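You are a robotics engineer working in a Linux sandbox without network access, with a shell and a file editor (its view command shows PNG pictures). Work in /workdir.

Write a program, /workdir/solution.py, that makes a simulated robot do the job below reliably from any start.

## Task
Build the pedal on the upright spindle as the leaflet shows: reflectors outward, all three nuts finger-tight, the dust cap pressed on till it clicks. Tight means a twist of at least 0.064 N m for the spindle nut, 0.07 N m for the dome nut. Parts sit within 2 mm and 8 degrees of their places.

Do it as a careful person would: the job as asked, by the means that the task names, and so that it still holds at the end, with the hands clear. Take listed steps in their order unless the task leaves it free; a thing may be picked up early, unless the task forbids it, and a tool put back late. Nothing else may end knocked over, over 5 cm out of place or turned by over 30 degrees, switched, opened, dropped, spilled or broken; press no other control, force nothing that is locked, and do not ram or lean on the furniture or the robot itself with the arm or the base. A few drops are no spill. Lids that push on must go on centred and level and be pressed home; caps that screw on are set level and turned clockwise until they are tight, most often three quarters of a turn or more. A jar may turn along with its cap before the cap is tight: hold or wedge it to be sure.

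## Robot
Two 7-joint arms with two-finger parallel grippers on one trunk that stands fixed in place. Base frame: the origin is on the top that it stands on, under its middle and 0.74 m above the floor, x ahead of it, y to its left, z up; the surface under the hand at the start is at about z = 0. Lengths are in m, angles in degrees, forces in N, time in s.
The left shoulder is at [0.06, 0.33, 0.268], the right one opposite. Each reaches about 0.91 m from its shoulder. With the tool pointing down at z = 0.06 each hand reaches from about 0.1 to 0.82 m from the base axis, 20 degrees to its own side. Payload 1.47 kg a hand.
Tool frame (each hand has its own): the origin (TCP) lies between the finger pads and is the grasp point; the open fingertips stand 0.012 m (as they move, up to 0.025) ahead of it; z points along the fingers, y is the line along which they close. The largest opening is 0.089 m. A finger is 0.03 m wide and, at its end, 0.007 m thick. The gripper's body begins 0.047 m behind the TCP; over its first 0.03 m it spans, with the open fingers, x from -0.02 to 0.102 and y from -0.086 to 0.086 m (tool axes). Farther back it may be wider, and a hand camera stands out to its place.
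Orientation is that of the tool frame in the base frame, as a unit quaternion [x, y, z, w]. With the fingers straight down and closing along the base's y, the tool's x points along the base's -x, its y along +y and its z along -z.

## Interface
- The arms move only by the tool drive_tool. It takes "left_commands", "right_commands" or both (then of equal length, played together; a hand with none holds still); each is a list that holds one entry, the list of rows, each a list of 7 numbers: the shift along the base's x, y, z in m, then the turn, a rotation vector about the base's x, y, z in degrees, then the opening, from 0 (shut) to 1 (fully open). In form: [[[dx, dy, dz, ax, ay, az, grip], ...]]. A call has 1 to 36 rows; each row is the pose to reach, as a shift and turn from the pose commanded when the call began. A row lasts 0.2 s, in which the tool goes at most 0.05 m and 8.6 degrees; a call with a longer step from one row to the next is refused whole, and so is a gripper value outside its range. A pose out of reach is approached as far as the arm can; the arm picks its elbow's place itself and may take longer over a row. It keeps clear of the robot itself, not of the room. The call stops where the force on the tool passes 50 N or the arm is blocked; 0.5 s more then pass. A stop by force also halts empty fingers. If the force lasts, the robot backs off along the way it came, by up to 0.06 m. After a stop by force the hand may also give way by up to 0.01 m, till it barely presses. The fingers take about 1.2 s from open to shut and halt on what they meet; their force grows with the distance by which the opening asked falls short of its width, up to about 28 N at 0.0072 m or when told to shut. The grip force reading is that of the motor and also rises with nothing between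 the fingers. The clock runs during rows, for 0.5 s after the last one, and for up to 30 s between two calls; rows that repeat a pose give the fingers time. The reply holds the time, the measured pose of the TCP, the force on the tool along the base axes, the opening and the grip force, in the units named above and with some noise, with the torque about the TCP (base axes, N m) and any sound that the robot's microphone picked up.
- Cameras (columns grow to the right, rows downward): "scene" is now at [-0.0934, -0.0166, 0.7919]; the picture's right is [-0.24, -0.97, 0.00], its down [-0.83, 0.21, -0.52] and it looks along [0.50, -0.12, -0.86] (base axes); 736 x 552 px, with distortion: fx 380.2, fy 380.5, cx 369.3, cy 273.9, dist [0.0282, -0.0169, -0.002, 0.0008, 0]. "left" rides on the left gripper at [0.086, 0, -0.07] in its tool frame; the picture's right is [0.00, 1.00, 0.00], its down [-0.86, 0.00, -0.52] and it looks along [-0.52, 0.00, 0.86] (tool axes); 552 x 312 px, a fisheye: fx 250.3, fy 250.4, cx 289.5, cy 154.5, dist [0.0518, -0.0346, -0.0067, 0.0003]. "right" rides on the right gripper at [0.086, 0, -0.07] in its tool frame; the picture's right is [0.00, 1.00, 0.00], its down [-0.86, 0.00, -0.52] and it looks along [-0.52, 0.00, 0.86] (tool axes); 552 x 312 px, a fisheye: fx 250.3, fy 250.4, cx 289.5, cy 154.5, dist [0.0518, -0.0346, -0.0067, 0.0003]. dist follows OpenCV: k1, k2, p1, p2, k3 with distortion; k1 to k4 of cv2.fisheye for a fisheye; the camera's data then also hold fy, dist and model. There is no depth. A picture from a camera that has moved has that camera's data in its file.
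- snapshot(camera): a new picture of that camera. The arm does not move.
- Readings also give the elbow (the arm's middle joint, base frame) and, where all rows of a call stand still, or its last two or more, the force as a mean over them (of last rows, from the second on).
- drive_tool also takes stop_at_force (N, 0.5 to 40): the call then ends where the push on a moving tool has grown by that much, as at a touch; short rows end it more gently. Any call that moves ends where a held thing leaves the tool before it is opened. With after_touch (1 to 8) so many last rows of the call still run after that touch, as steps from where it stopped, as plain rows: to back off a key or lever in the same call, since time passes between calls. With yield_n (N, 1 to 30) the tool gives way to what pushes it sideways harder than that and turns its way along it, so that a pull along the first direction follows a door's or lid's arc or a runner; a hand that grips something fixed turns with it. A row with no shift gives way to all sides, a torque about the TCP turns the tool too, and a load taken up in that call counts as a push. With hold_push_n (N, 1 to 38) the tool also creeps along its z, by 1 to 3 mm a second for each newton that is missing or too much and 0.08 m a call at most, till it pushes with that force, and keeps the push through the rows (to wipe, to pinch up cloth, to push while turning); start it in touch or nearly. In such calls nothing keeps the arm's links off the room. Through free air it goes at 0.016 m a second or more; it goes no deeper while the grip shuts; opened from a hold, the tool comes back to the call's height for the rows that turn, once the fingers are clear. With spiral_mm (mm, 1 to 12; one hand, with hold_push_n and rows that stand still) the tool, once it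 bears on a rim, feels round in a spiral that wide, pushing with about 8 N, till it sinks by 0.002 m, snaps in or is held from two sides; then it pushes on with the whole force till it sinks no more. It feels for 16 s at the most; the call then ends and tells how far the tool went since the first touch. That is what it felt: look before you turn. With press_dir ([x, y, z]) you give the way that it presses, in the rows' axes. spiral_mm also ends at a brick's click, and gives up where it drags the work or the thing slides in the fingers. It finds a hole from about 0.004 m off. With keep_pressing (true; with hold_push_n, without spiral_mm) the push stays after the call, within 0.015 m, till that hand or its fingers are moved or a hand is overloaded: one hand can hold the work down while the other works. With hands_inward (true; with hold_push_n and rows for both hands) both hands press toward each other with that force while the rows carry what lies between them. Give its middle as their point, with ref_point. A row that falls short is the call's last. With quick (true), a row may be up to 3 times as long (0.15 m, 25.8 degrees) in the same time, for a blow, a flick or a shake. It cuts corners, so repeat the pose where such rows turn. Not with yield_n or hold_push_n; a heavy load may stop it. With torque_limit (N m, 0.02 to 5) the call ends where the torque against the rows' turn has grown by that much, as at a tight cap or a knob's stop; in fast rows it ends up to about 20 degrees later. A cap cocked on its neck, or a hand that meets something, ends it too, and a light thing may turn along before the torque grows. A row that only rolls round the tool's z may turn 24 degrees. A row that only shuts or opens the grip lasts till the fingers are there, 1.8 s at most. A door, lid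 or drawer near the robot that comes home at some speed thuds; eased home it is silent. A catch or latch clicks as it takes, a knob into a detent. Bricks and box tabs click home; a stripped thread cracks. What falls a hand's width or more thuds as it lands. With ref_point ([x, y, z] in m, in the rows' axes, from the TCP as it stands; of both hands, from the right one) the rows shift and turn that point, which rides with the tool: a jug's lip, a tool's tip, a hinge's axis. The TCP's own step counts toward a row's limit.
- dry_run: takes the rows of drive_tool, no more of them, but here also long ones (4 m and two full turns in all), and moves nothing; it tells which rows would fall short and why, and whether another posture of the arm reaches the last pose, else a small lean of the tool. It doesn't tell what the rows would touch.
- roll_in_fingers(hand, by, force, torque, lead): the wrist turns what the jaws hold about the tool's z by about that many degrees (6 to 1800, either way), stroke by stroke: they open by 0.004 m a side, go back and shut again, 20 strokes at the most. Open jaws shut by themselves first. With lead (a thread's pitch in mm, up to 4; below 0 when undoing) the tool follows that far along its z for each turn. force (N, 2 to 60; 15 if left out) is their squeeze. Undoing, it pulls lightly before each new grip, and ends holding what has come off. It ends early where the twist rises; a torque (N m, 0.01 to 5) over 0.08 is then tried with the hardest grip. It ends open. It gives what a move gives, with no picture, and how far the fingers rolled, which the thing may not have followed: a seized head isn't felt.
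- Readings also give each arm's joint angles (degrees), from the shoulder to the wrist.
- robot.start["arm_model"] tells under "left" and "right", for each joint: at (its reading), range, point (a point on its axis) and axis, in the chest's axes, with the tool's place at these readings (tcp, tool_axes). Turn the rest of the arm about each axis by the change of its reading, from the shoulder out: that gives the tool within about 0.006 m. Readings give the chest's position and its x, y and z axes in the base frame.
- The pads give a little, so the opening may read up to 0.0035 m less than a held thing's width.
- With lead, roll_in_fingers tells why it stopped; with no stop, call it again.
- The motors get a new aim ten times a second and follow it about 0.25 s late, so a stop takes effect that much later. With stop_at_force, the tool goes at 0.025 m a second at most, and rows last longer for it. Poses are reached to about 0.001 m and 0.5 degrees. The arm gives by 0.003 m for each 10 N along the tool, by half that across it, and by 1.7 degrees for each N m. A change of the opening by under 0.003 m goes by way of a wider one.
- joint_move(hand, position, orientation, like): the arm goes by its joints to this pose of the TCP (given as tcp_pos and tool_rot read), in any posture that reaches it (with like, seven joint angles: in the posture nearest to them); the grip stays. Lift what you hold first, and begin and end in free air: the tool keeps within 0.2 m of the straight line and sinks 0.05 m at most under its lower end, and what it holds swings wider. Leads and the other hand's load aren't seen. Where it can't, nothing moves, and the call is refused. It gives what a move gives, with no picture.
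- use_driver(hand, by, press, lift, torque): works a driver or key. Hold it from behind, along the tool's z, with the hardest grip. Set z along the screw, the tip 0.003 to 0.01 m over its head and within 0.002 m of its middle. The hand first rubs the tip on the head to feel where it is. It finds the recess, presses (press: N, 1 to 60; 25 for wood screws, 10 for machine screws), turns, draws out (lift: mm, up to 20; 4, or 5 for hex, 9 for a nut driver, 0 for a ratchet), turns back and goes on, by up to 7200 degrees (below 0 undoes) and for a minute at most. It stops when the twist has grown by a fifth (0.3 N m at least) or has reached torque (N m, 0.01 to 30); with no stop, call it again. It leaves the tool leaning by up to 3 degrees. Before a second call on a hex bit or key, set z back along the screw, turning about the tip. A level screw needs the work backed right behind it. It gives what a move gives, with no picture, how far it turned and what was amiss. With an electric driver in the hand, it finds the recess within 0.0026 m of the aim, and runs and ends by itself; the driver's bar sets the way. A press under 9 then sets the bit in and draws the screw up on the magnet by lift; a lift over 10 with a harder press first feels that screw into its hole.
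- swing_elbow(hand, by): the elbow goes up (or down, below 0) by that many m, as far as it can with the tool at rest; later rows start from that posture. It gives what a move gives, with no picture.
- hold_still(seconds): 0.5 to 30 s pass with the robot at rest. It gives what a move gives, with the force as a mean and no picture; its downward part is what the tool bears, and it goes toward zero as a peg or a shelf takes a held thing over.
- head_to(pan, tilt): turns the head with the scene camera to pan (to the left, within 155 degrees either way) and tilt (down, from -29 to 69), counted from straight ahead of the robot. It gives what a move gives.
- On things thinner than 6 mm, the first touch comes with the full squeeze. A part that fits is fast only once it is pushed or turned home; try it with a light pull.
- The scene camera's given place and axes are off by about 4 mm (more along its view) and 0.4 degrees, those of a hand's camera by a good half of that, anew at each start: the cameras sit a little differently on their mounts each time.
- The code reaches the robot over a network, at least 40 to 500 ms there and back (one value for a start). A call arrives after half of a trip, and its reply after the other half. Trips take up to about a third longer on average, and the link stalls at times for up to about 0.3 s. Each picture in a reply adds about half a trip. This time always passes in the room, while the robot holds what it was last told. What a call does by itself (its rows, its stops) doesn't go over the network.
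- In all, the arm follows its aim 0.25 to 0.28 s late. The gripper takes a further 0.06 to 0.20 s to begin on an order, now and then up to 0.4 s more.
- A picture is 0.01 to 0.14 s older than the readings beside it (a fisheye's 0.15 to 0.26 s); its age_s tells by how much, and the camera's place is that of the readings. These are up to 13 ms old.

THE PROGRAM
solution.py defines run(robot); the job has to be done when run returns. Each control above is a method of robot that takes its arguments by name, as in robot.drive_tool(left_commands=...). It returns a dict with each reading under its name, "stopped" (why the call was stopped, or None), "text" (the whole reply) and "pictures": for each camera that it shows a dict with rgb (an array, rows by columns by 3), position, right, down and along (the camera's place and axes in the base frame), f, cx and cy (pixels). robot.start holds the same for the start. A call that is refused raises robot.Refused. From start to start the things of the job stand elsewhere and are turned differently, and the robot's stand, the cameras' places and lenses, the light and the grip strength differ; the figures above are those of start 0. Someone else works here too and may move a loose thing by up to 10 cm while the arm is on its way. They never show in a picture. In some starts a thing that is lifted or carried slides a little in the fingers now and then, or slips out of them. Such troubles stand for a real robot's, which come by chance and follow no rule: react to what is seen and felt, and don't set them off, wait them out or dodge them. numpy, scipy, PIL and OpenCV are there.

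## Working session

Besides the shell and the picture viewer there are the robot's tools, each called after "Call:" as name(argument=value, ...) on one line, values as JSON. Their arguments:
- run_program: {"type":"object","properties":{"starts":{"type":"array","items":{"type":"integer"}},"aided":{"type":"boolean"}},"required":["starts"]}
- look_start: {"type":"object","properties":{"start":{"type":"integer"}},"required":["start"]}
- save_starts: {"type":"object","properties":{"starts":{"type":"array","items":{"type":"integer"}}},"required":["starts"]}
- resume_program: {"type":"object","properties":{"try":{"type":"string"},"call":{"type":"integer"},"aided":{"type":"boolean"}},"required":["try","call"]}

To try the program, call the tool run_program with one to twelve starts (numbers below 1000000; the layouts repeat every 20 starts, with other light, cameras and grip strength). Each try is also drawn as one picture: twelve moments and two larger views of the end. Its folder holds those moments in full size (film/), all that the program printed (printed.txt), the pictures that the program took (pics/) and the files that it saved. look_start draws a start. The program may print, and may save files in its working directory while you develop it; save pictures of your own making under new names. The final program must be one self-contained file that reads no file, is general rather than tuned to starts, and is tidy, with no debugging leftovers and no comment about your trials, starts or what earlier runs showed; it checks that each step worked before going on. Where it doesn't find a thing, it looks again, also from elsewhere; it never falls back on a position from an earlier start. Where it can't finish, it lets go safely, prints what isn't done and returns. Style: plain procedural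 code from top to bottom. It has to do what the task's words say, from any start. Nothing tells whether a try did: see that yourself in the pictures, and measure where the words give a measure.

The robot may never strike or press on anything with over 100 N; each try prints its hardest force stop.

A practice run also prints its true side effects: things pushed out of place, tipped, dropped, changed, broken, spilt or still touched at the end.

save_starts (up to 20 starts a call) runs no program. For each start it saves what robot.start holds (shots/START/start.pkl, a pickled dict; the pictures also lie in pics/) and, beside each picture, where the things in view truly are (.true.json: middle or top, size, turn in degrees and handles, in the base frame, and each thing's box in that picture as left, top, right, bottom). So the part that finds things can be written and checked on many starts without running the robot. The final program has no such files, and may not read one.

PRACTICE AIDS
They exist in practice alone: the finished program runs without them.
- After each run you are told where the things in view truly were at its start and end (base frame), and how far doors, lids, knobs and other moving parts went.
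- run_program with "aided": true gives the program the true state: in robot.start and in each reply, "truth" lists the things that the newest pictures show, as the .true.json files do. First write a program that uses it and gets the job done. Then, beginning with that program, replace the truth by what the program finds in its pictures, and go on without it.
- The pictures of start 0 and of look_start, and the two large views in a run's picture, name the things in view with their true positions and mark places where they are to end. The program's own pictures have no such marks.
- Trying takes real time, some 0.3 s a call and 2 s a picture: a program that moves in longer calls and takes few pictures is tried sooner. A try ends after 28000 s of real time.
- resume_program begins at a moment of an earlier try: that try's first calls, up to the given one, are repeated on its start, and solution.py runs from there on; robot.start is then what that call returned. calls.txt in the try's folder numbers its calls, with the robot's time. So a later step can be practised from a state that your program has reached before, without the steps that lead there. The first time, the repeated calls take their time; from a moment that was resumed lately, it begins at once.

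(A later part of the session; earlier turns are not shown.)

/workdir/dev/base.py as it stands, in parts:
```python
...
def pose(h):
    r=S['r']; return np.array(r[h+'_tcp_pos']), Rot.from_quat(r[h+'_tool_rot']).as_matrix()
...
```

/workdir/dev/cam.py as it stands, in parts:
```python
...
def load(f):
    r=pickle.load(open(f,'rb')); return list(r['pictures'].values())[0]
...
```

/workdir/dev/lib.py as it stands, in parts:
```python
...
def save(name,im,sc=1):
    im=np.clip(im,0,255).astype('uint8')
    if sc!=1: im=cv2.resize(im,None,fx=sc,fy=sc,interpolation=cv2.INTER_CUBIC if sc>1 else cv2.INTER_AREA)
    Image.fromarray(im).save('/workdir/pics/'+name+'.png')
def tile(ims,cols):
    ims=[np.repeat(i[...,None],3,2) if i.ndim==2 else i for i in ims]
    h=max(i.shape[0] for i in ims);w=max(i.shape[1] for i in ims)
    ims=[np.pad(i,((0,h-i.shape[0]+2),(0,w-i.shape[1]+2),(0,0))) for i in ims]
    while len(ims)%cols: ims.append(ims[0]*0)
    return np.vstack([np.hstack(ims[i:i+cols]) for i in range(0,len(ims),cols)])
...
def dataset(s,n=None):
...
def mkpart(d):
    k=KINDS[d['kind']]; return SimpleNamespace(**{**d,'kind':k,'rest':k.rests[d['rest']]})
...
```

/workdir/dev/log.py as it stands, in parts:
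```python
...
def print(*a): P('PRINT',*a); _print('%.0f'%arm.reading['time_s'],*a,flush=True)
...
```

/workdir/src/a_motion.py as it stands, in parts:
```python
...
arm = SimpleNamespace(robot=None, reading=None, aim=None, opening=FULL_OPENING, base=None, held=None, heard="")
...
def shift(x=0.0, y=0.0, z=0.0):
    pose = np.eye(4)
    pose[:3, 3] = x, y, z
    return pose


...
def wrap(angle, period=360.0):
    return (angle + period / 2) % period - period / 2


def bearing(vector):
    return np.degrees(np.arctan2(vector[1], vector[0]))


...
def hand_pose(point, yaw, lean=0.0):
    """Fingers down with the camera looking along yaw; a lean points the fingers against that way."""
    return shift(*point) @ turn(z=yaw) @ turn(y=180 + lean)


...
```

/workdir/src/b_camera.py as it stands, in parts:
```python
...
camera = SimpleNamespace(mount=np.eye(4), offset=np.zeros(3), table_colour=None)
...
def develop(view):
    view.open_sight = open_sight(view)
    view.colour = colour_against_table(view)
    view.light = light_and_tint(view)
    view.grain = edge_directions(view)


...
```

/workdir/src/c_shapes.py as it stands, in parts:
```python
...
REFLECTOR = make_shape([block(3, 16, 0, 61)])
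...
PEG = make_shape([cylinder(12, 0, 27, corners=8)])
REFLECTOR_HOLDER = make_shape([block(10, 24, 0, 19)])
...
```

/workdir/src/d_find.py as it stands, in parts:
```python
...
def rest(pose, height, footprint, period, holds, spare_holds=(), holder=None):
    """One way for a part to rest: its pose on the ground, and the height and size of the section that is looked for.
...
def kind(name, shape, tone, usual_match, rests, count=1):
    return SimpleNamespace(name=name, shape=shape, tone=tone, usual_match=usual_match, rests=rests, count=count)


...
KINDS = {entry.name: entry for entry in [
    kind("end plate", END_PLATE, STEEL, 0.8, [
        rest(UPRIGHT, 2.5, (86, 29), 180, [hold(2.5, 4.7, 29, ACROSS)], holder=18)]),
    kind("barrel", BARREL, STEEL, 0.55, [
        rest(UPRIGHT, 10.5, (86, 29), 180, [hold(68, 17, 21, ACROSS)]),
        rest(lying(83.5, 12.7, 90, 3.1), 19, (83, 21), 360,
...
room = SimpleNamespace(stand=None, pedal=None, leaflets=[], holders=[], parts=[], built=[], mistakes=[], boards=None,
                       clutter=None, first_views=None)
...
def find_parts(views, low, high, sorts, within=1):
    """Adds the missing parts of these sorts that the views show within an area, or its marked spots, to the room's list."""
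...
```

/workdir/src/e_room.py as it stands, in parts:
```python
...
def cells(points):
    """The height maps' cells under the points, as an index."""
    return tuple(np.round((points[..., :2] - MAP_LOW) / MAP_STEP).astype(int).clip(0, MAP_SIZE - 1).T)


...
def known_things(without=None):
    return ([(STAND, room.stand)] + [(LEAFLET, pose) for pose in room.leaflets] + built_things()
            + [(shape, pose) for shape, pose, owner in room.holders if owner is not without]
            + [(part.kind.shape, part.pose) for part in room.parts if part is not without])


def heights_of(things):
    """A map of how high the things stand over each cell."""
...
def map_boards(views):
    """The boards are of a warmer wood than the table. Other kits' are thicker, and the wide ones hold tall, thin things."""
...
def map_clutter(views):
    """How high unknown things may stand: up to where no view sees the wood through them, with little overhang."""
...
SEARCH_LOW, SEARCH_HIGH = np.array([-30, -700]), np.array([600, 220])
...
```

```bash
cd /workdir; sed -n 160,202p src/c_shapes.py; echo ------; sed -n 1,75p src/d_find.py; echo -----; cat dev/mk.sh dev/log.py dev/inject.py
```

```text
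        pose, found = placed(*values), []
        for view in views:
            numbers, pixels, normals, outline = seen_edges(view, shape, pose, blockers)
            if len(numbers) > 3:
                offsets, contrast = nearest_edges(view, pixels, normals, reach)
                weights = np.sqrt(np.clip(contrast - 2.5, 0, 20) / 20) * np.where(outline, 1.0, 0.6)
                found.append((view, shape.edges[numbers, 0], pixels + normals * offsets[:, None], normals * weights[:, None]))
        if not found:
            break

        def misses(trial):
            pose = placed(*trial)
            return np.concatenate([((project(view, apply(pose, points)) - targets) * normals).sum(1)
                                   for view, points, targets, normals in found])

        now = misses(values)
        slopes = np.array([(misses(values + 0.01 * unit) - now) / 0.01 for unit in np.eye(len(values))]).T
        prior, change = (0.5 / np.array(spreads)) ** 2, np.zeros(len(values))
        for _ in range(15):
            trusted = slopes.T / (1 + ((now + slopes @ change) / max(0.3, reach / 5)) ** 2)
            change = -np.linalg.solve(trusted @ slopes + np.diag(prior), trusted @ now + prior * values)
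        values = values + change
    return placed(*values)


def edge_match(views, shape, pose, moves=np.zeros((1, 3)), blockers=()):
    """How well the pictures' edges follow the shape's, from about 0 to 1, with the pose shifted by each of the moves."""
    total, count = np.zeros(len(moves)), 8.0
    for view in views:
        numbers, pixels, normals, outline = seen_edges(view, shape, pose, blockers)
        if len(numbers) > 3:
            points = apply(pose, shape.edges[numbers, 0])
            weights = np.where(outline, 1.0, 0.5)
            doubled = np.c_[normals[:, 0] ** 2 - normals[:, 1] ** 2, 2 * normals[:, 0] * normals[:, 1]]
            if np.abs(moves).max() < 6:
                slopes = project(view, points + np.eye(3)[:, None]) - pixels
                moved = np.float32(moves) @ np.float32(slopes).reshape(3, -1) + np.float32(pixels).ravel()
            else:
                moved = project(view, points + moves[:, None])
            grain = sample(view.grain, moved.reshape(-1, 2)).reshape(len(moves), -1)
            total += grain @ np.float32(doubled * weights[:, None]).ravel()
            count += weights.sum()
    return total / count
------


# ---------------------------------------------------------------- the parts

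# A tone is what sets a part off from the wood, as weights of lightness, warmth and greenness, and the
# lowest and highest that these three can be on the part.
BLACK = (-1.6, 0, 0), (-2.0, -0.3, -0.03), (-0.3, 0.05, 0.03)
GUNMETAL = (-1.6, 0, 0), (-1.0, -0.2, -0.03), (-0.3, 0.3, 0.03)
STEEL = (0, -6, 0), (-0.45, -0.3, -0.035), (0.5, 0.1, 0.02)
RED_SEAL = (0, 0, -12), (-0.5, -0.1, -0.13), (0.2, 0.3, -0.03)
BRASS = (0, 0, 9), (-0.4, 0.2, 0.04), (0.3, 0.7, 0.2)
AMBER = (0, 2.2, 0), (-0.7, 0.4, -0.03), (0.2, 1.6, 0.2)


def hold(height, depth, width, yaws, offsets=(0,), leans=(0,), ahead=0.0, tip=0.0, fuss=0.3):
    """Ways to grip a resting part: the point of it at height and ahead lies that deep between the pads and off
    their middle by an offset.

    tip is the change of lean that stands a fallen part up; fuss is the cost of each degree off the first lean.
    """
    return SimpleNamespace(height=height, depth=depth, width=width, yaws=yaws, offsets=offsets, leans=leans,
                           ahead=ahead, tip=tip, fuss=fuss)


def any_hold(height, depth, width, yaws):
    return hold(height, depth, width, yaws, (0, -7, 7, -12, 12), (0, -15, 15, -30, 30, 45), fuss=0.07)


def rest(pose, height, footprint, period, holds, spare_holds=(), holder=None):
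    """One way for a part to rest: its pose on the ground, and the height and size of the section that is looked for.

    period is the turn after which it looks the same (0 if round). holds are for fitting it or standing it up,
    spare_holds only for moving it to a free place. holder is the height of its foot on its own holder.
    """
    spare_holds = [*spare_holds, any_hold(holds[0].height, holds[0].depth, holds[0].width, holds[0].yaws)]
    return SimpleNamespace(pose=pose, height=height, footprint=footprint, period=period, holds=holds,
                           spare_holds=spare_holds, holder=holder)


def lying(length, height, roll=0.0, slope=0.0):
    """On its side, with its top toward x."""
    return shift(z=height) @ turn(y=90 + slope) @ shift(z=-length / 2) @ turn(z=roll)


def on_edge(thickness, height, width, roll=0.0):
    """A ring or nut that stands on its rim."""
    return rest(lying(thickness, height / 2, roll), height / 2, (10, 10), 180,
                [hold(height / 2, 4, width, ACROSS, (-11,), tip=42)])


def kind(name, shape, tone, usual_match, rests, count=1):
    return SimpleNamespace(name=name, shape=shape, tone=tone, usual_match=usual_match, rests=rests, count=count)


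UPRIGHT = np.eye(4)
ALL_ROUND, ON_FLATS, ACROSS, ALONG = range(0, 360, 15), range(0, 360, 60), (0, 180), (90, 270)
SLIGHT_LEANS = (0, -12, 12)
KINDS = {entry.name: entry for entry in [
    kind("end plate", END_PLATE, STEEL, 0.8, [
        rest(UPRIGHT, 2.5, (86, 29), 180, [hold(2.5, 4.7, 29, ACROSS)], holder=18)]),
    kind("barrel", BARREL, STEEL, 0.55, [
        rest(UPRIGHT, 10.5, (86, 29), 180, [hold(68, 17, 21, ACROSS)]),
        rest(lying(83.5, 12.7, 90, 3.1), 19, (83, 21), 360,
             [hold(12, 7, 63, (0,), (-8,), (50, 45, 55), ahead=12, tip=-93.1),
              hold(12, 7, 63, (180,), (8,), (-38,), ahead=-12, tip=93.1)])]),
    kind("tread", TREAD, BLACK, 0.55, [
        rest(UPRIGHT, 45, (24, 24), 360, [hold(52, 11, 24, ACROSS)], [any_hold(52, 11, 24, ALONG)]),
        rest(lying(62, 12), 14, (62, 24), 180, [hold(15, 10, 24, ACROSS, (-3,), (50, 45, 55), ahead=18, tip=-90)],
             [any_hold(15, 10, 62, ALONG)])], count=2),
    kind("dust cap", DUST_CAP, BLACK, 0.75, [
        rest(UPRIGHT, 10, (22, 22), 0, [hold(13, 6.5, 25, ALL_ROUND)]),
        rest(lying(19.5, 12.5), 12, (21, 21), 360, [hold(12.5, 6, 25, (0,), (-6,), (48,), tip=-75),
                                                    hold(12.5, 6, 25, (180,), (-6,), (-20,), tip=72)]),
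        rest(shift(z=19.5) @ turn(x=180), 10, (22, 22), 0, [hold(11, 6, 25, ALL_ROUND, (-6,), (-15,), tip=65)])]),
    kind("reflector", REFLECTOR, AMBER, 0.42, [
-----
#!/bin/bash
# mk.sh [extra files...]  -> solution.py
cd /workdir; cat src/*.py "$@" > solution.py; python3 -c "import solution" && wc -l solution.py; rm -rf __pycache__


# ======================================================== DEV LOGGING
import pickle, time, copy, traceback, os
np.set_printoptions(linewidth=220, suppress=True, precision=1)
D = SimpleNamespace(stack=[], n=0, truth=[], t0=time.time(), tone=0, cap=2700)
TN={'end plate':'pedal end plate','barrel':'pedal barrel','tread':'rubber tread','reflector':'amber reflector','washer':'brass washer'}
_print=print
LOG=open('log.txt','w')
def P(*a): _print('%6.1f'%arm.reading['time_s'], ' '*len(D.stack), *a, file=LOG, flush=True)
def print(*a): P('PRINT',*a); _print('%.0f'%arm.reading['time_s'],*a,flush=True)
def tru(name, near):
    c=[t for t in D.truth if t['name']==TN.get(name,name)]
    if not c: return ''
    t=min(c,key=lambda t:np.linalg.norm(np.array(t['centre'])*1000-near))
    return 'true-bel %s yaw %s tilt %s'%(np.round(np.array(t['centre'])*1000-near,1),t['yaw'],t['tilt'])
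def mid(shape,pose): return apply(pose,(shape.corners.min(0)+shape.corners.max(0))/2)
def heldinfo():
    h=arm.held
    if not h: return ''
    p=measured()@h.in_hand
    return 'foot %s %s'%(p[:3,3],tru(h.kind.name,mid(h.kind.shape,p)))
class Spy:
    def __init__(s,r): s.r=r; s.start=r.start; s.Refused=r.Refused
    def __getattr__(s,n):
        def f(**k):
            if time.time()-D.t0>D.cap: raise SystemError('dev time cap')
            r=getattr(s.r,n)(**k)
            if r.get('truth'): D.truth=r['truth']
            if n=='snapshot': D.pic=r['pictures']['right']
            elif n=='dry_run':
                if 'right hand would fall short' in r: P('   dry:',r['right hand would fall short'][:130])
            else:
                extra={a:b for a,b in r.items() if not a.startswith(('left','right','chest','head','text','time','truth','pict','stopped','arm_model'))}
                opts={a:b for a,b in k.items() if not a.endswith('commands') and a not in('hand','press_dir')}
                if r['stopped'] or extra or 'hold_push_n' in k or n!='drive_tool' or getattr(D,'verbose',0):
                    old=arm.reading; before=measured()[:3,3]; arm.reading=r
                    P('  >',n if n!='drive_tool' else '',opts,(r['stopped'] or '').replace('(right hand): the force on the tool changed','force').replace('stopped in ','')[:(13 if 'force on the tool changed' in (r['stopped'] or '') else 90)],extra or '','z %.1f'%measured()[2,3],'side',(measured()[:3,3]-before)[:2],'F',r['right_ft_force'],'T',r['right_wrist_torque'],'gap %.1f'%gap(),heldinfo())
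                    arm.reading=old
            return r
        return f
def plain(p): return dict(kind=p.kind.name,rest=[r is getattr(p,'rest',p.kind.rests[0]) for r in p.kind.rests].index(True),**{k:getattr(p,k) for k in('pose','seat','in_hand','gap') if hasattr(p,k)},point=p.grip.point if hasattr(p,'grip') else None)
def wrapf(name,after=None,show=True):
    f=globals()[name]
    def g(*a,**k):
        if show: P(name,*[x for x in a if isinstance(x,(str,int,float))])
        D.stack.append(name)
        try: r=f(*a,**k)
        except Trouble as e: P('TROUBLE',e) if not getattr(e,'said',0) else 0; e.said=1; raise
        finally: D.stack.pop()
        if after: after(r,*a,**k)
        return r
    g.__name__=name
    globals()[name]=g
def after_look(v):
    pickle.dump(dict(pic=D.pic,tool=v.tool,gap=v.opening,stack=list(D.stack),mount=camera.mount,offset=camera.offset,level=0.0,table=camera.table_colour,truth=D.truth,time=arm.reading['time_s'],
        held=plain(arm.held) if arm.held else None,parts=[plain(p) for p in room.parts],built=[plain(p) for p in room.built],stand=room.stand,pedal=room.pedal,leaflets=room.leaflets,holders=[(s is PEG,p) for s,p,o in room.holders]),open('view%03d.pkl'%D.n,'wb'))
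    D.n+=1
wrapf('look',after_look,False)
def restno(p): return ['','L','L2'][[r is p.rest for r in p.kind.rests].index(True)]
def after_survey(r):
    P('mount',camera.mount[:3,3],'offset',camera.offset,'stand',room.stand[:3,3],'yaw %.1f'%bearing(room.stand[:3,0]),'leaflets',len(room.leaflets),'real %d cpu %d'%(time.time()-D.t0,time.process_time()))
    P('; '.join('%s %d %d %.2f %s'%(p.kind.name,*middle_of(p)[:2],p.match,restno(p)) for p in room.parts))
    pickle.dump((room.boards,room.clutter),open('maps%03d.pkl'%D.n,'wb'))
wrapf('survey',after_survey)
wrapf('take_stock',after_survey)
wrapf('look_closely',lambda r,p:P(' close',p.kind.name,'views',D.n-3,'NOT THERE' if not r else '',middle_of(p),'yaw %.0f'%bearing(p.pose[:3,0]),restno(p),'tilt %.0f'%np.degrees(np.arccos(min(1,(p.pose@inverse(p.rest.pose))[2,2]))),'match %.2f'%p.match,tru(p.kind.name,middle_of(p))),False)
wrapf('best_grip',lambda g,*a:P(' grip',None if g is None else 'yaw %.0f lean %.0f point %s roll %.0f clear %s'%(hand_yaw(g.pose),hand_lean(g.pose),g.point,wrist_roll_at(g.pose),clearances(obstacles(a[0]),apply(g.pose,load_points(g.width+FINGER_ROOM))))),False)
wrapf('pick',lambda r,*a:P(' picked gap %.1f'%gap(),'lean',turn_between(a[0].rest.pose,turn(z=-bearing((a[0].pose@inverse(a[0].rest.pose))[:3,0]))@a[0].pose)[:2],heldinfo()),False)
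_ts=tone_shown
def tone_shown(*a): D.tone=_ts(*a); return D.tone
wrapf('see_seat',lambda r,p,count=2:P(' seat view',D.n-count,p.kind.name,'THERE' if r else 'ABSENT','pedal %.1f'%bearing(room.pedal[:3,0]),apply(room.pedal,[0,0,119])[:2]-room.stand[:2,3],'match %.2f tone %.2f raised %.1f turned %.1f off'%(getattr(p,'match',0),D.tone,p.raised,getattr(p,'turned',0)),(inverse(room.pedal@p.seat)@p.pose)[:2,3],tru(p.kind.name,mid(p.kind.shape,p.pose))),False)
_sh=see_held
def see_held(v):
    old=arm.held.in_hand; m=_sh(v); new=arm.held.in_hand
    P('  held view',D.n-1,'%.2f'%m,'d',new[:3,3]-old[:3,3],'rot',turn_between(old,new),heldinfo()); return m
wrapf('find_way_in',lambda r,p,*a,**k:P(' in',foot_of_held()-p,heldinfo()),False)
wrapf('slide_down',lambda r,*a,**k:P(' slid',heldinfo()),False)
wrapf('push_down',lambda r,*a:P(' pushed %.1f'%r))
for n in ('search','put_down','drag','square_pedal','turn_by','shake_barrel','free_hand','clear_round_spindle'): wrapf(n)
for n in [n for n in globals() if n.startswith(('fit_','mend_'))]: wrapf(n)
STEPS=[(a,c,globals()[f.__name__],globals()[m.__name__]) for a,c,f,m in STEPS]
def note_stroke(k,stop,axis):
    if k%6==0 or stop:
        T=arm.reading['right_wrist_torque'];F=arm.reading['right_ft_force']; g=gap()
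        if D.truth: look()
        P('  stroke',k,'axis',axis,'F',F,'T',T,'gap %.1f'%g,tru('dome nut',axis),'| barrel',tru('barrel',apply(room.pedal,[0,0,77.7])))
_run=run
def run(robot):
    try: _run(Spy(robot))
    except Exception: print(traceback.format_exc()[-900:])
    print('END real %d cpu %d'%(time.time()-D.t0,time.process_time()))

# ======================================================== DEV: let each part fall once on its way
D.dropped=set(); D.rng=np.random.default_rng()
_travel=travel
def travel(goal):
    import inspect
    key=len(room.built)
    if arm.held and inspect.stack()[1].function=='carry_over' and key not in D.dropped and (not SKIP or key not in SKIP):
        D.dropped.add(key)
        poses=route(obstacles(),goal)
        far=[i for i,p in enumerate(poses) if np.linalg.norm((p-goal)[:2,3])>25] or [0]
        k=int(D.rng.integers(1,max(far)+2)); name=arm.held.kind.name; g=gap(); arm.held=None
        poses=poses[:k+3]
        drive(poses,[0]*min(k-1,len(poses)-1)+[g+14]*(len(poses)-min(k-1,len(poses)-1)))
        P('INJECT',name,'at',measured()[:3,3])
        raise Dropped('dropped '+name)
    return _travel(goal)
SKIP=()
_carry=carry_out
def carry_out(name,side,*a):
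    n=len(room.built)
    try: _carry(name,side,*a)
    except Trouble as e:
        print('STEP FAILED',name,e,[ (t['centre'],t['yaw'],t['tilt']) for t in D.truth if t['name']==TN.get(name,name)])
        if name in('barrel','tread','end plate'): raise
        free_hand(); room.built.append(SimpleNamespace(kind=KINDS[name],seat=seat_of(name,side)))
_ts2=take_stock
def take_stock():
    seen={}; l=globals()['look']
    def lk():
        v=l()
        for t in D.truth:
            if t['name'] in [TN.get(k,k) for k in KINDS] and np.hypot(*(np.array(t['centre'][:2])*1000-room.stand[:2,3]))>1 : seen[t['name'],tuple(t['centre'])]=t
        return v
    globals()['look']=lk
    try: _ts2()
    finally: globals()['look']=l
    name=STEPS[len(room.built)][0]
    P('TRUTH',[(np.round(np.array(t['centre'])*1000),t['yaw'],t['tilt']) for t in seen.values() if t['name']==TN.get(name,name)])
```

```bash
cd /workdir; cat dev/mock.py dev/lib.py; cat dev/t15.py; ls dev runs 2>/dev/null; ls
```

```text
# control-flow smoke test: kinematic robot, vision stubbed
import sys,os,glob,pickle
os.makedirs('/tmp/mock',exist_ok=True); os.chdir('/tmp/mock')
exec(open('/workdir/solution.py').read().replace('def run(robot):','def run(robot):',1))
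d=pickle.load(open('/workdir/runs/018_start0/view021.pkl','rb')); S0=pickle.load(open('/workdir/shots/0/start.pkl','rb'))
def mk(x): k=KINDS[x['kind']]; return SimpleNamespace(kind=k,rest=k.rests[0],pose=x['pose'] if not x['rest'] else shift(*x['pose'][:2,3]),match=1)
class R:
    Refused=RuntimeError
    def __init__(s):
        s.start=S0; s.T=shift(*np.array(S0['right_tcp_pos'])*1000)@turn(y=180); s.o=89; s.t=0; s.n=0; s.tight=0; s.told=89
    def rep(s,stop=None,**k):
        s.n+=1; s.t+=1
        return {**S0,'time_s':s.t,'stopped':stop,'right_tcp_pos':s.T[:3,3]/1000,'right_tool_rot':Rotation.from_matrix(s.T[:3,:3]).as_quat(),'right_opening':s.o/1000,'right_mean force':[0,0,0],'truth':d['truth'],**k}
    def drive_tool(s,right_commands=None,**k):
        if not right_commands: return s.rep()
        rows=np.array(right_commands[0]); assert 1<=len(rows)<=36
        prev=np.zeros(7)
        for r in rows:
            a=np.linalg.norm(turn_between(turn(*prev[3:6]),turn(*r[3:6])))
            assert np.linalg.norm(r[:3]-prev[:3])<=0.05*(3 if k.get('quick') else 1) and a<=8.6*(3 if k.get('quick') else 1),(r,prev); prev=r
        r=rows[-1]; p=s.T[:3,3]+r[:3]*1000; s.T=turn(*r[3:6])@s.T; s.T[:3,3]=p
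        o=r[6]*89; pre=max(rows[:,6]*89) or s.told
        s.o=o if o>0 else s.o if pre==0 else 11 if round(pre) in (16,17) else max(pre-FINGER_ROOM,0); s.told=o
        if 'torque_limit' in k:
            s.tight+=1
            if s.tight%22 in(0,21):
                s.T=s.T@turn(z=-rows[-1][5]*-1*0)  ; p=s.T[:3,3].copy(); s.T=turn(*-r[3:6]*0.9)@s.T; s.T[:3,3]=p
                return s.rep('the torque grew',right_wrist_torque=[0,0,0.12])
        return s.rep(**({'heard':'snap'} if k.get('hold_push_n',0)>15 else {}))
    def dry_run(s,**k): assert len(k['right_commands'][0])<=36; return {}
    def hold_still(s,**k): return s.rep()
    def snapshot(s,camera):
        c=s.T@inverse(d['tool'])@shift(*np.array(d['pic']['position'])*1000); A=s.T[:3,:3]@d['tool'][:3,:3].T
        return s.rep(pictures={'right':{**d['pic'],'position':c[:3,3]/1000,**{k:A@d['pic'][k] for k in('right','down','along')}}})
    def roll_in_fingers(s,**k): s.o=21; s.T[2,3]-=8; return s.rep('the twist at the wrist rose to the torque asked for',**{'fingers rolled':900})
def survey():
    camera.table_colour=d['table']; room.stand=room.pedal=d['stand']; room.leaflets=d['leaflets']; room.parts=[mk(x) for x in d['parts']]
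    room.boards,room.clutter=pickle.load(open('/workdir/runs/018_start0/maps.pkl','rb'))
_fit=fit
def fit(views,shape,placed,spreads,*a,**k): return placed(*np.zeros(len(spreads)))
def edge_match(views,shape,pose,moves=np.zeros((1,3)),blockers=()):
    return 0.7-0.01*np.linalg.norm(moves,axis=1)
def examine(views,sort,way,spot,angle,reach=5):
    p=min([p for p in room.parts if p.kind is sort],key=lambda p:np.linalg.norm(middle_of(p)[:2]-spot))
    return SimpleNamespace(kind=sort,rest=way,pose=p.pose,match=1.0*(way is sort.rests[0]))
def tone_shown(*a): return 1
_pd=push_down
def push_down(*a): _pd(*a); return 0
def develop(view): view.open_sight=np.ones(view.rgb.shape[:2],np.float32)
r=R()
if len(sys.argv)>1:
    import cProfile,pstats; cProfile.run('run(r)','/tmp/prof'); pstats.Stats('/tmp/prof').sort_stats('cumtime').print_stats(28)
else: run(r)
print('calls',r.n)
import glob,pickle,sys,os,time
from PIL import Image
from scipy.optimize import least_squares
exec(''.join(open(f).read() for f in sorted(glob.glob('/workdir/src/*.py'))))
def save(name,im,sc=1):
    im=np.clip(im,0,255).astype('uint8')
    if sc!=1: im=cv2.resize(im,None,fx=sc,fy=sc,interpolation=cv2.INTER_CUBIC if sc>1 else cv2.INTER_AREA)
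    Image.fromarray(im).save('/workdir/pics/'+name+'.png')
def tile(ims,cols):
    ims=[np.repeat(i[...,None],3,2) if i.ndim==2 else i for i in ims]
    h=max(i.shape[0] for i in ims);w=max(i.shape[1] for i in ims)
    ims=[np.pad(i,((0,h-i.shape[0]+2),(0,w-i.shape[1]+2),(0,0))) for i in ims]
    while len(ims)%cols: ims.append(ims[0]*0)
    return np.vstack([np.hstack(ims[i:i+cols]) for i in range(0,len(ims),cols)])
import json
def dataset(s,n=None):
    d=pickle.load(open(glob.glob(f'/workdir/runs/01[56]_start{s}/survey.pkl')[0],'rb'))
    camera.table_colour=None; camera.mount=np.eye(4); camera.offset=np.zeros(3)
    if 'arm' in globals(): arm.base=np.array([60.,-330,0])
    V=[make_view(*o) for o in d['pics'][:n]]
    learn_table_colour(V[:15])
    for v in V[15:]: develop(v)
    T={}
    for c in('scene','left','right'):
        for t in json.load(open(f'/workdir/shots/{s}/pics/000_{c}.true.json'))['things']: T[(t['name'],tuple(np.round(t['centre'],2)))]=t
    for t in d['truth']: T[(t['name'],tuple(np.round(t['centre'],2)))]=t
    return V,list(T.values())
def overlay(v,things,centre,w=60,px=300,blockers=()):
    """upright crop round centre (w mm wide) with the shapes' edges"""
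    c=eye(v); d=np.array(centre,float)-c; D=np.linalg.norm(d); d/=D
    r=np.cross(d,[0,0,1]); r/=np.linalg.norm(r); u=np.cross(r,d)
    s=np.linspace(-w/2,w/2,px)
    im=sample(v.rgb,project(v,np.array(centre)+s[None,:,None]*r-s[:,None,None]*u),cv2.INTER_CUBIC)
    im=np.ascontiguousarray(((im.clip(0,255)/255.)**0.7*255).astype('uint8'))
    for shape,pose in things:
        n,_,_,o=seen_edges(v,shape,pose,blockers)
        q=apply(pose,shape.edges[n,0])-c; q=q*(D/(q@d))[:,None]
        for a,b,oo in zip((q@r/w+.5)*(px-1),(.5-q@u/w)*(px-1),o): cv2.circle(im,(int(a*16),int(b*16)),13,(255,0,0) if oo else (0,255,0),-1,cv2.LINE_AA,4)
    return im.astype(float)
def rv(P): return Rotation.from_matrix(P[:3,:3]).as_rotvec(degrees=True)
def subshape(shape,test):
    return SimpleNamespace(edges=shape.edges[test(*shape.edges[:,0].T)],solids=shape.solids)
def dims(V,shape,P,test,c=(0,0,0),iso=False,usez=True,reaches=(2.5,2,1.5,1.2),blockers=()):
    sub=subshape(shape,test); out=[0]
    ext=np.ptp(sub.edges[:,0],axis=0)
    def placed(a,b,z):
        if iso: b=a*ext[1]/ext[0]
        out[0]=(ext[0]+a,ext[1]+b,z*usez)
        return P@shift(*c)@shift(z=z*usez)@np.diag([1+a/ext[0],1+b/ext[1],1,1])@shift(*-np.array(c))
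    fit(V,sub,placed,[9,9,9],reaches,blockers); return out[0]
def mkpart(d):
    k=KINDS[d['kind']]; return SimpleNamespace(**{**d,'kind':k,'rest':k.rests[d['rest']]})
def loadview(run,n):
    d=pickle.load(open(glob.glob(f'/workdir/runs/{run}/view{n:03d}.pkl')[0],'rb'))
    camera.mount,camera.table_colour,arm.level=d['mount'],d['table'],d['level']; camera.offset=d.get('offset',np.zeros(3))+UP*d['level']; arm.base=np.array([60.,-330,0])
    room.stand,room.pedal,room.leaflets=d['stand'],d['pedal'],d['leaflets']
    room.parts=[mkpart(p) for p in d['parts']]; room.built=[mkpart(p) for p in d['built']]; arm.held=mkpart(d['held']) if d['held'] else None
    v=make_view(d['pic'],d['tool'],d['gap']); v.d=d
    return v
np.set_printoptions(linewidth=220,suppress=True,precision=2)
def loadstate(run,n):
    global proven_route
    v=loadview(run,n); arm.aim=v.tool; arm.opening=v.opening
    f=[f for f in sorted(glob.glob(f'/workdir/runs/{run}/maps*.pkl')) if int(f[-7:-4])<=n][-1]
    room.boards,room.clutter=pickle.load(open(f,'rb'))
    room.holders=[]
    for peg,p in v.d.get('holders',[]):
        own=[q for q in room.parts if np.linalg.norm(q.pose[:2,3]-p[:2,3])<3]
        room.holders.append((PEG if peg else REFLECTOR_HOLDER,p,own[0] if own else 0))
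    arm.reading={'right_tcp_pos':v.tool[:3,3]/1000,'right_tool_rot':Rotation.from_matrix(v.tool[:3,:3]).as_quat(),'right_joint angles':[0]*7,'right_opening':v.opening/1000}
    proven_route=lambda *a:True
    return v
def nearpart(x,y): return min(room.parts,key=lambda p:np.linalg.norm(middle_of(p)[:2]-(x,y)))
def showmaps(p,r=60):
    m=obstacles(p); c=cells(middle_of(p)); sl=np.s_[c[0]-r:c[0]+r,c[1]-r:c[1]+r]
    return [cv2.resize(np.sqrt(h[sl][::-1,::-1])*22,(360,360),interpolation=0) for h in (m[0][0],m[1][0])]
exec(open('/workdir/dev/lib.py').read())
np.set_printoptions(linewidth=200,suppress=True)
N={'end plate':'pedal end plate','barrel':'pedal barrel','tread':'rubber tread','reflector':'amber reflector','washer':'brass washer'}
for s in map(int,sys.argv[1:]):
    V,T=dataset(s); camera.mount,room.stand,room.leaflets=pickle.load(open(f'/workdir/data/cal{s}.pkl','rb')); room.pedal=room.stand
    for v in V: develop(v)
    room.parts=[]; room.holders=[]; t0=time.time()
    find_parts(V,SEARCH_LOW,SEARCH_HIGH,KINDS.values()); t1=time.time()
    line=''
    for p in room.parts:
        m=middle_of(p); t=min([t for t in T if t['name']==N.get(p.kind.name,p.kind.name)],key=lambda t:np.linalg.norm(m-np.array(t['centre'])*1000))
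        d=np.linalg.norm(m-np.array(t['centre'])*1000); ly=p.rest is not p.kind.rests[0]
        dy=wrap(bearing(p.pose[:3,0])-t['yaw'],p.rest.period) if p.rest.period and not ly else 0
        line+=' %s %.1f%s%s%s'%(p.kind.name[:3],p.match,' d%d'%d if d>3 else '',' L' if ly else '',' y%d'%dy if abs(dy)>5 else '')


    print(s,len(room.parts),line,round(t1-t0),round(time.time()-t1),flush=True)
dev:
ba.py
base.py
cal0.npy
cam.py
crop.py
e1.py
e10.py
e2.py
e3.py
e4.py
e5.py
e6.py
e7.py
e8.py
e9.py
ed.py
fit.py
inject.py
last.sh
lib.py
log.py
m_parts.py
m_stand.py
mk.sh
mock.py
mont.py
pv.py
s1.py
show.sh
stand0.json
standrough.py
sum.py
t1.py
t10.py
t11.py
t12.py
t13.py
t14.py
t15.py
t16.py
t17.py
t18.py
t19.py
t2.py
t20.py
t21.py
t22.py
t23.py
t24.py
t25.py
t3.py
t30.py
t31.py
t32.py
t33.py
t34.py
t35.py
t36.py
t37.py
t38.py
t4.py
t5.py
t6.py
t7.py
t8.py
t9.py
x1.py

runs:
002_start0
003_start0
004_start0
005_start0
006_start0
007_start0
008_start0
009_start0
010_start0
011_start0
012_start0
013_start0
014_start0
014_start9
015_start0
015_start1
015_start10
015_start11
015_start2
015_start3
015_start4
015_start5
015_start6
015_start7
015_start8
015_start9
016_start12
016_start13
016_start14
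016_start15
016_start16
016_start17
016_start18
016_start19
017_start0
017_start4
018_start0
018_start1
018_start4
018_start9
019_start0
019_start1
020_start0
020_start1
020_start4
021_start0
021_start1
021_start4
021_start6
022_start2
022_start3
022_start7
022_start9
bak
data
dev
log.txt
pics
runs
shots
solution.py
src
start0
```

```bash
cd /workdir; export OMP_NUM_THREADS=1 OPENBLAS_NUM_THREADS=1; sed -n 75,115p src/d_find.py; cp -r src bak/src_023pre; dev/mk.sh dev/log.py; time python3 dev/mock.py 2>&1 | tail -20
```

```text
    kind("reflector", REFLECTOR, AMBER, 0.42, [
        rest(UPRIGHT, 40, (6, 16), 180, [hold(54, 7, 3, ALONG)], holder=10),
        rest(lying(61, 1.5), 3, (61, 16), 180, [hold(3, 1.5, 16, ACROSS, (-13.5,), (45,), ahead=24)],
             [any_hold(3, 3, 16, ACROSS)])], count=2),
    kind("small bearing", SMALL_BEARING, RED_SEAL, 0.45, [
        rest(UPRIGHT, 5, (14, 14), 0, [hold(5, 3.1, 16, ALL_ROUND, leans=SLIGHT_LEANS)], holder=22),
        on_edge(5, 16, 16)]),
    kind("large bearing", LARGE_BEARING, RED_SEAL, 0.37, [
        rest(UPRIGHT, 6, (19, 19), 0, [hold(6, 5.5, 22, ALL_ROUND, leans=SLIGHT_LEANS)], holder=22),
        on_edge(6, 22, 22)]),
    kind("washer", WASHER, BRASS, 0.52, [
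        rest(UPRIGHT, 2, (13, 13), 0, [hold(1.8, 3.3, 15, ALL_ROUND, leans=SLIGHT_LEANS)], holder=22)]),
    kind("spindle nut", SPINDLE_NUT, GUNMETAL, 0.53, [
        rest(UPRIGHT, 5, (13, 13), 60, [hold(6, 5, 13, ON_FLATS)], [any_hold(6, 4, 14, ALL_ROUND)], holder=22),
        on_edge(6.5, 13, 15, 30)]),
    kind("dome nut", DOME_NUT, STEEL, 0.32, [
        rest(UPRIGHT, 8, (10, 10), 60, [hold(6, 3.5, 12, ON_FLATS)], [any_hold(6, 3.5, 12, ALL_ROUND)]),
        rest(lying(13, 5.5, 30), 7, (10, 10), 360, [hold(6, 3.5, 12.7, (0,), (-12,), (55,), tip=-63),
                                                    hold(6, 4, 12.7, (180,), (-12,), tip=58)],
             [any_hold(6, 3.5, 12.7, ACROSS)])], count=2)]}

# parts are those found on the table; built are those on the spindle, whose seats are in the frame of the pedal.
# mistakes are finds that a closer look did not bear out.
room = SimpleNamespace(stand=None, pedal=None, leaflets=[], holders=[], parts=[], built=[], mistakes=[], boards=None,
                       clutter=None, first_views=None)


# ---------------------------------------------------------------- finding things

MAP_STEP = 2.0
MAP_LEVELS = np.array([3, 9, 19, 26, 50])


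def leaflet_solids():
    return [planes for pose in room.leaflets for planes in solids_at(LEAFLET, pose)]


def colour_map(views, low, high, z, step=MAP_STEP):
    """The colour that the views agree on at each spot of a level plane, and the number of views that see the spot.

    The tints are the middle ones; the lightness is one of the lightest, so that tall dark things don't smear.
2149 solution.py
971 The pedal is built.
973 END real 47 cpu 44
973 calls 973
real	0m49.037s
user	0m41.607s
sys	0m2.807s
```

```bash
cd /workdir; export OMP_NUM_THREADS=1 OPENBLAS_NUM_THREADS=1; cat > dev/t39.py <<'EOF'
exec(open('/workdir/dev/lib.py').read())
np.set_printoptions(linewidth=200,suppress=True)
proven_route=lambda *a:True
for s in map(int,sys.argv[1:]):
    V,T=dataset(s); camera.mount,room.stand,room.leaflets=pickle.load(open(f'/workdir/data/cal{s}.pkl','rb')); room.pedal=room.stand
    for v in V: develop(v)
    room.parts=[]; room.holders=[]; room.built=[]; t0=time.time()
    find_parts(V,SEARCH_LOW,SEARCH_HIGH,KINDS.values())
    for part in room.parts:
        if part.rest.holder and abs(part.pose[2, 3] - part.rest.holder) < 1:
            shape = REFLECTOR_HOLDER if part.kind.shape is REFLECTOR else PEG
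            room.holders.append((shape, shift(z=-part.pose[2, 3]) @ part.pose, part))
    room.boards, room.clutter = map_boards(V), map_clutter(V)
    def plain(p): return dict(kind=p.kind.name,rest=[r is p.rest for r in p.kind.rests].index(True),pose=p.pose,match=p.match)
    pickle.dump(dict(parts=[plain(p) for p in room.parts],boards=room.boards,clutter=room.clutter,stand=room.stand,leaflets=room.leaflets,holders=[(sh is PEG,p) for sh,p,o in room.holders]),open(f'/workdir/data/state{s}.pkl','wb'))
    print(s,len(room.parts),len(room.holders),round(time.time()-t0),flush=True)
EOF
(python3 dev/t39.py 0 1 2 3 4 5 6 7 8 9 > /tmp/a.txt 2>&1 &  python3 dev/t39.py 10 11 12 13 14 15 16 17 18 19 > /tmp/b.txt 2>&1; wait); cat /tmp/a.txt /tmp/b.txt
```

```text
0 13 7 42
1 13 7 31
2 13 7 30
3 13 7 42
4 13 7 43
5 13 7 40
6 13 7 43
7 13 7 34
8 13 7 35
9 13 7 24
10 13 6 36
11 13 7 49
12 13 7 39
13 13 7 34
14 13 7 32
15 13 7 41
16 13 7 37
17 13 7 23
18 13 7 24
19 13 7 24
```

```bash
cd /workdir; export OMP_NUM_THREADS=1 OPENBLAS_NUM_THREADS=1; cat >> dev/lib.py <<'EOF'
def loadlayout(s):
    global proven_route
    d=pickle.load(open(f'/workdir/data/state{s}.pkl','rb'))
    room.parts=[mkpart(p) for p in d['parts']]; room.built=[]; room.boards,room.clutter=d['boards'],d['clutter']; room.stand=room.pedal=d['stand']; room.leaflets=d['leaflets']
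    room.holders=[]; arm.base=np.array([60.,-330,0]); arm.held=None
    for peg,p in d['holders']:
        own=[q for q in room.parts if np.linalg.norm(q.pose[:2,3]-p[:2,3])<3]
        room.holders.append((PEG if peg else REFLECTOR_HOLDER,p,own[0] if own else 0))
    T=hand_pose([350,-300,300],0); arm.aim=T; arm.opening=89
    arm.reading={'right_tcp_pos':T[:3,3]/1000,'right_tool_rot':Rotation.from_matrix(T[:3,:3]).as_quat(),'right_joint angles':[0,0,0,0,0,0,-175+wrap(bearing(T[:3,3]-arm.base))*0],'right_opening':0.089}
    proven_route=lambda *a:True
EOF
cat > dev/t40.py <<'EOF'
exec(open('/workdir/dev/lib.py').read())
ims=[]
for s in range(20):
    loadlayout(s)
    lo,hi=cells(np.array([-30,-700.])),cells(np.array([650,250.]))
    sl=np.s_[lo[0]:hi[0],lo[1]:hi[1]]
    k=heights_of(known_things())
    im=np.stack([np.sqrt(room.clutter)*22,np.sqrt(k)*22,np.sqrt(room.boards)*30],-1)[sl][::-1,::-1]
    im=np.ascontiguousarray(im.clip(0,255).astype('uint8')); cv2.putText(im,str(s),(5,330),0,0.8,(255,255,255),2)
    ims.append(im)
save('t40',tile(ims,4))
EOF
python3 dev/t40.py
```

```text
(no output)
```

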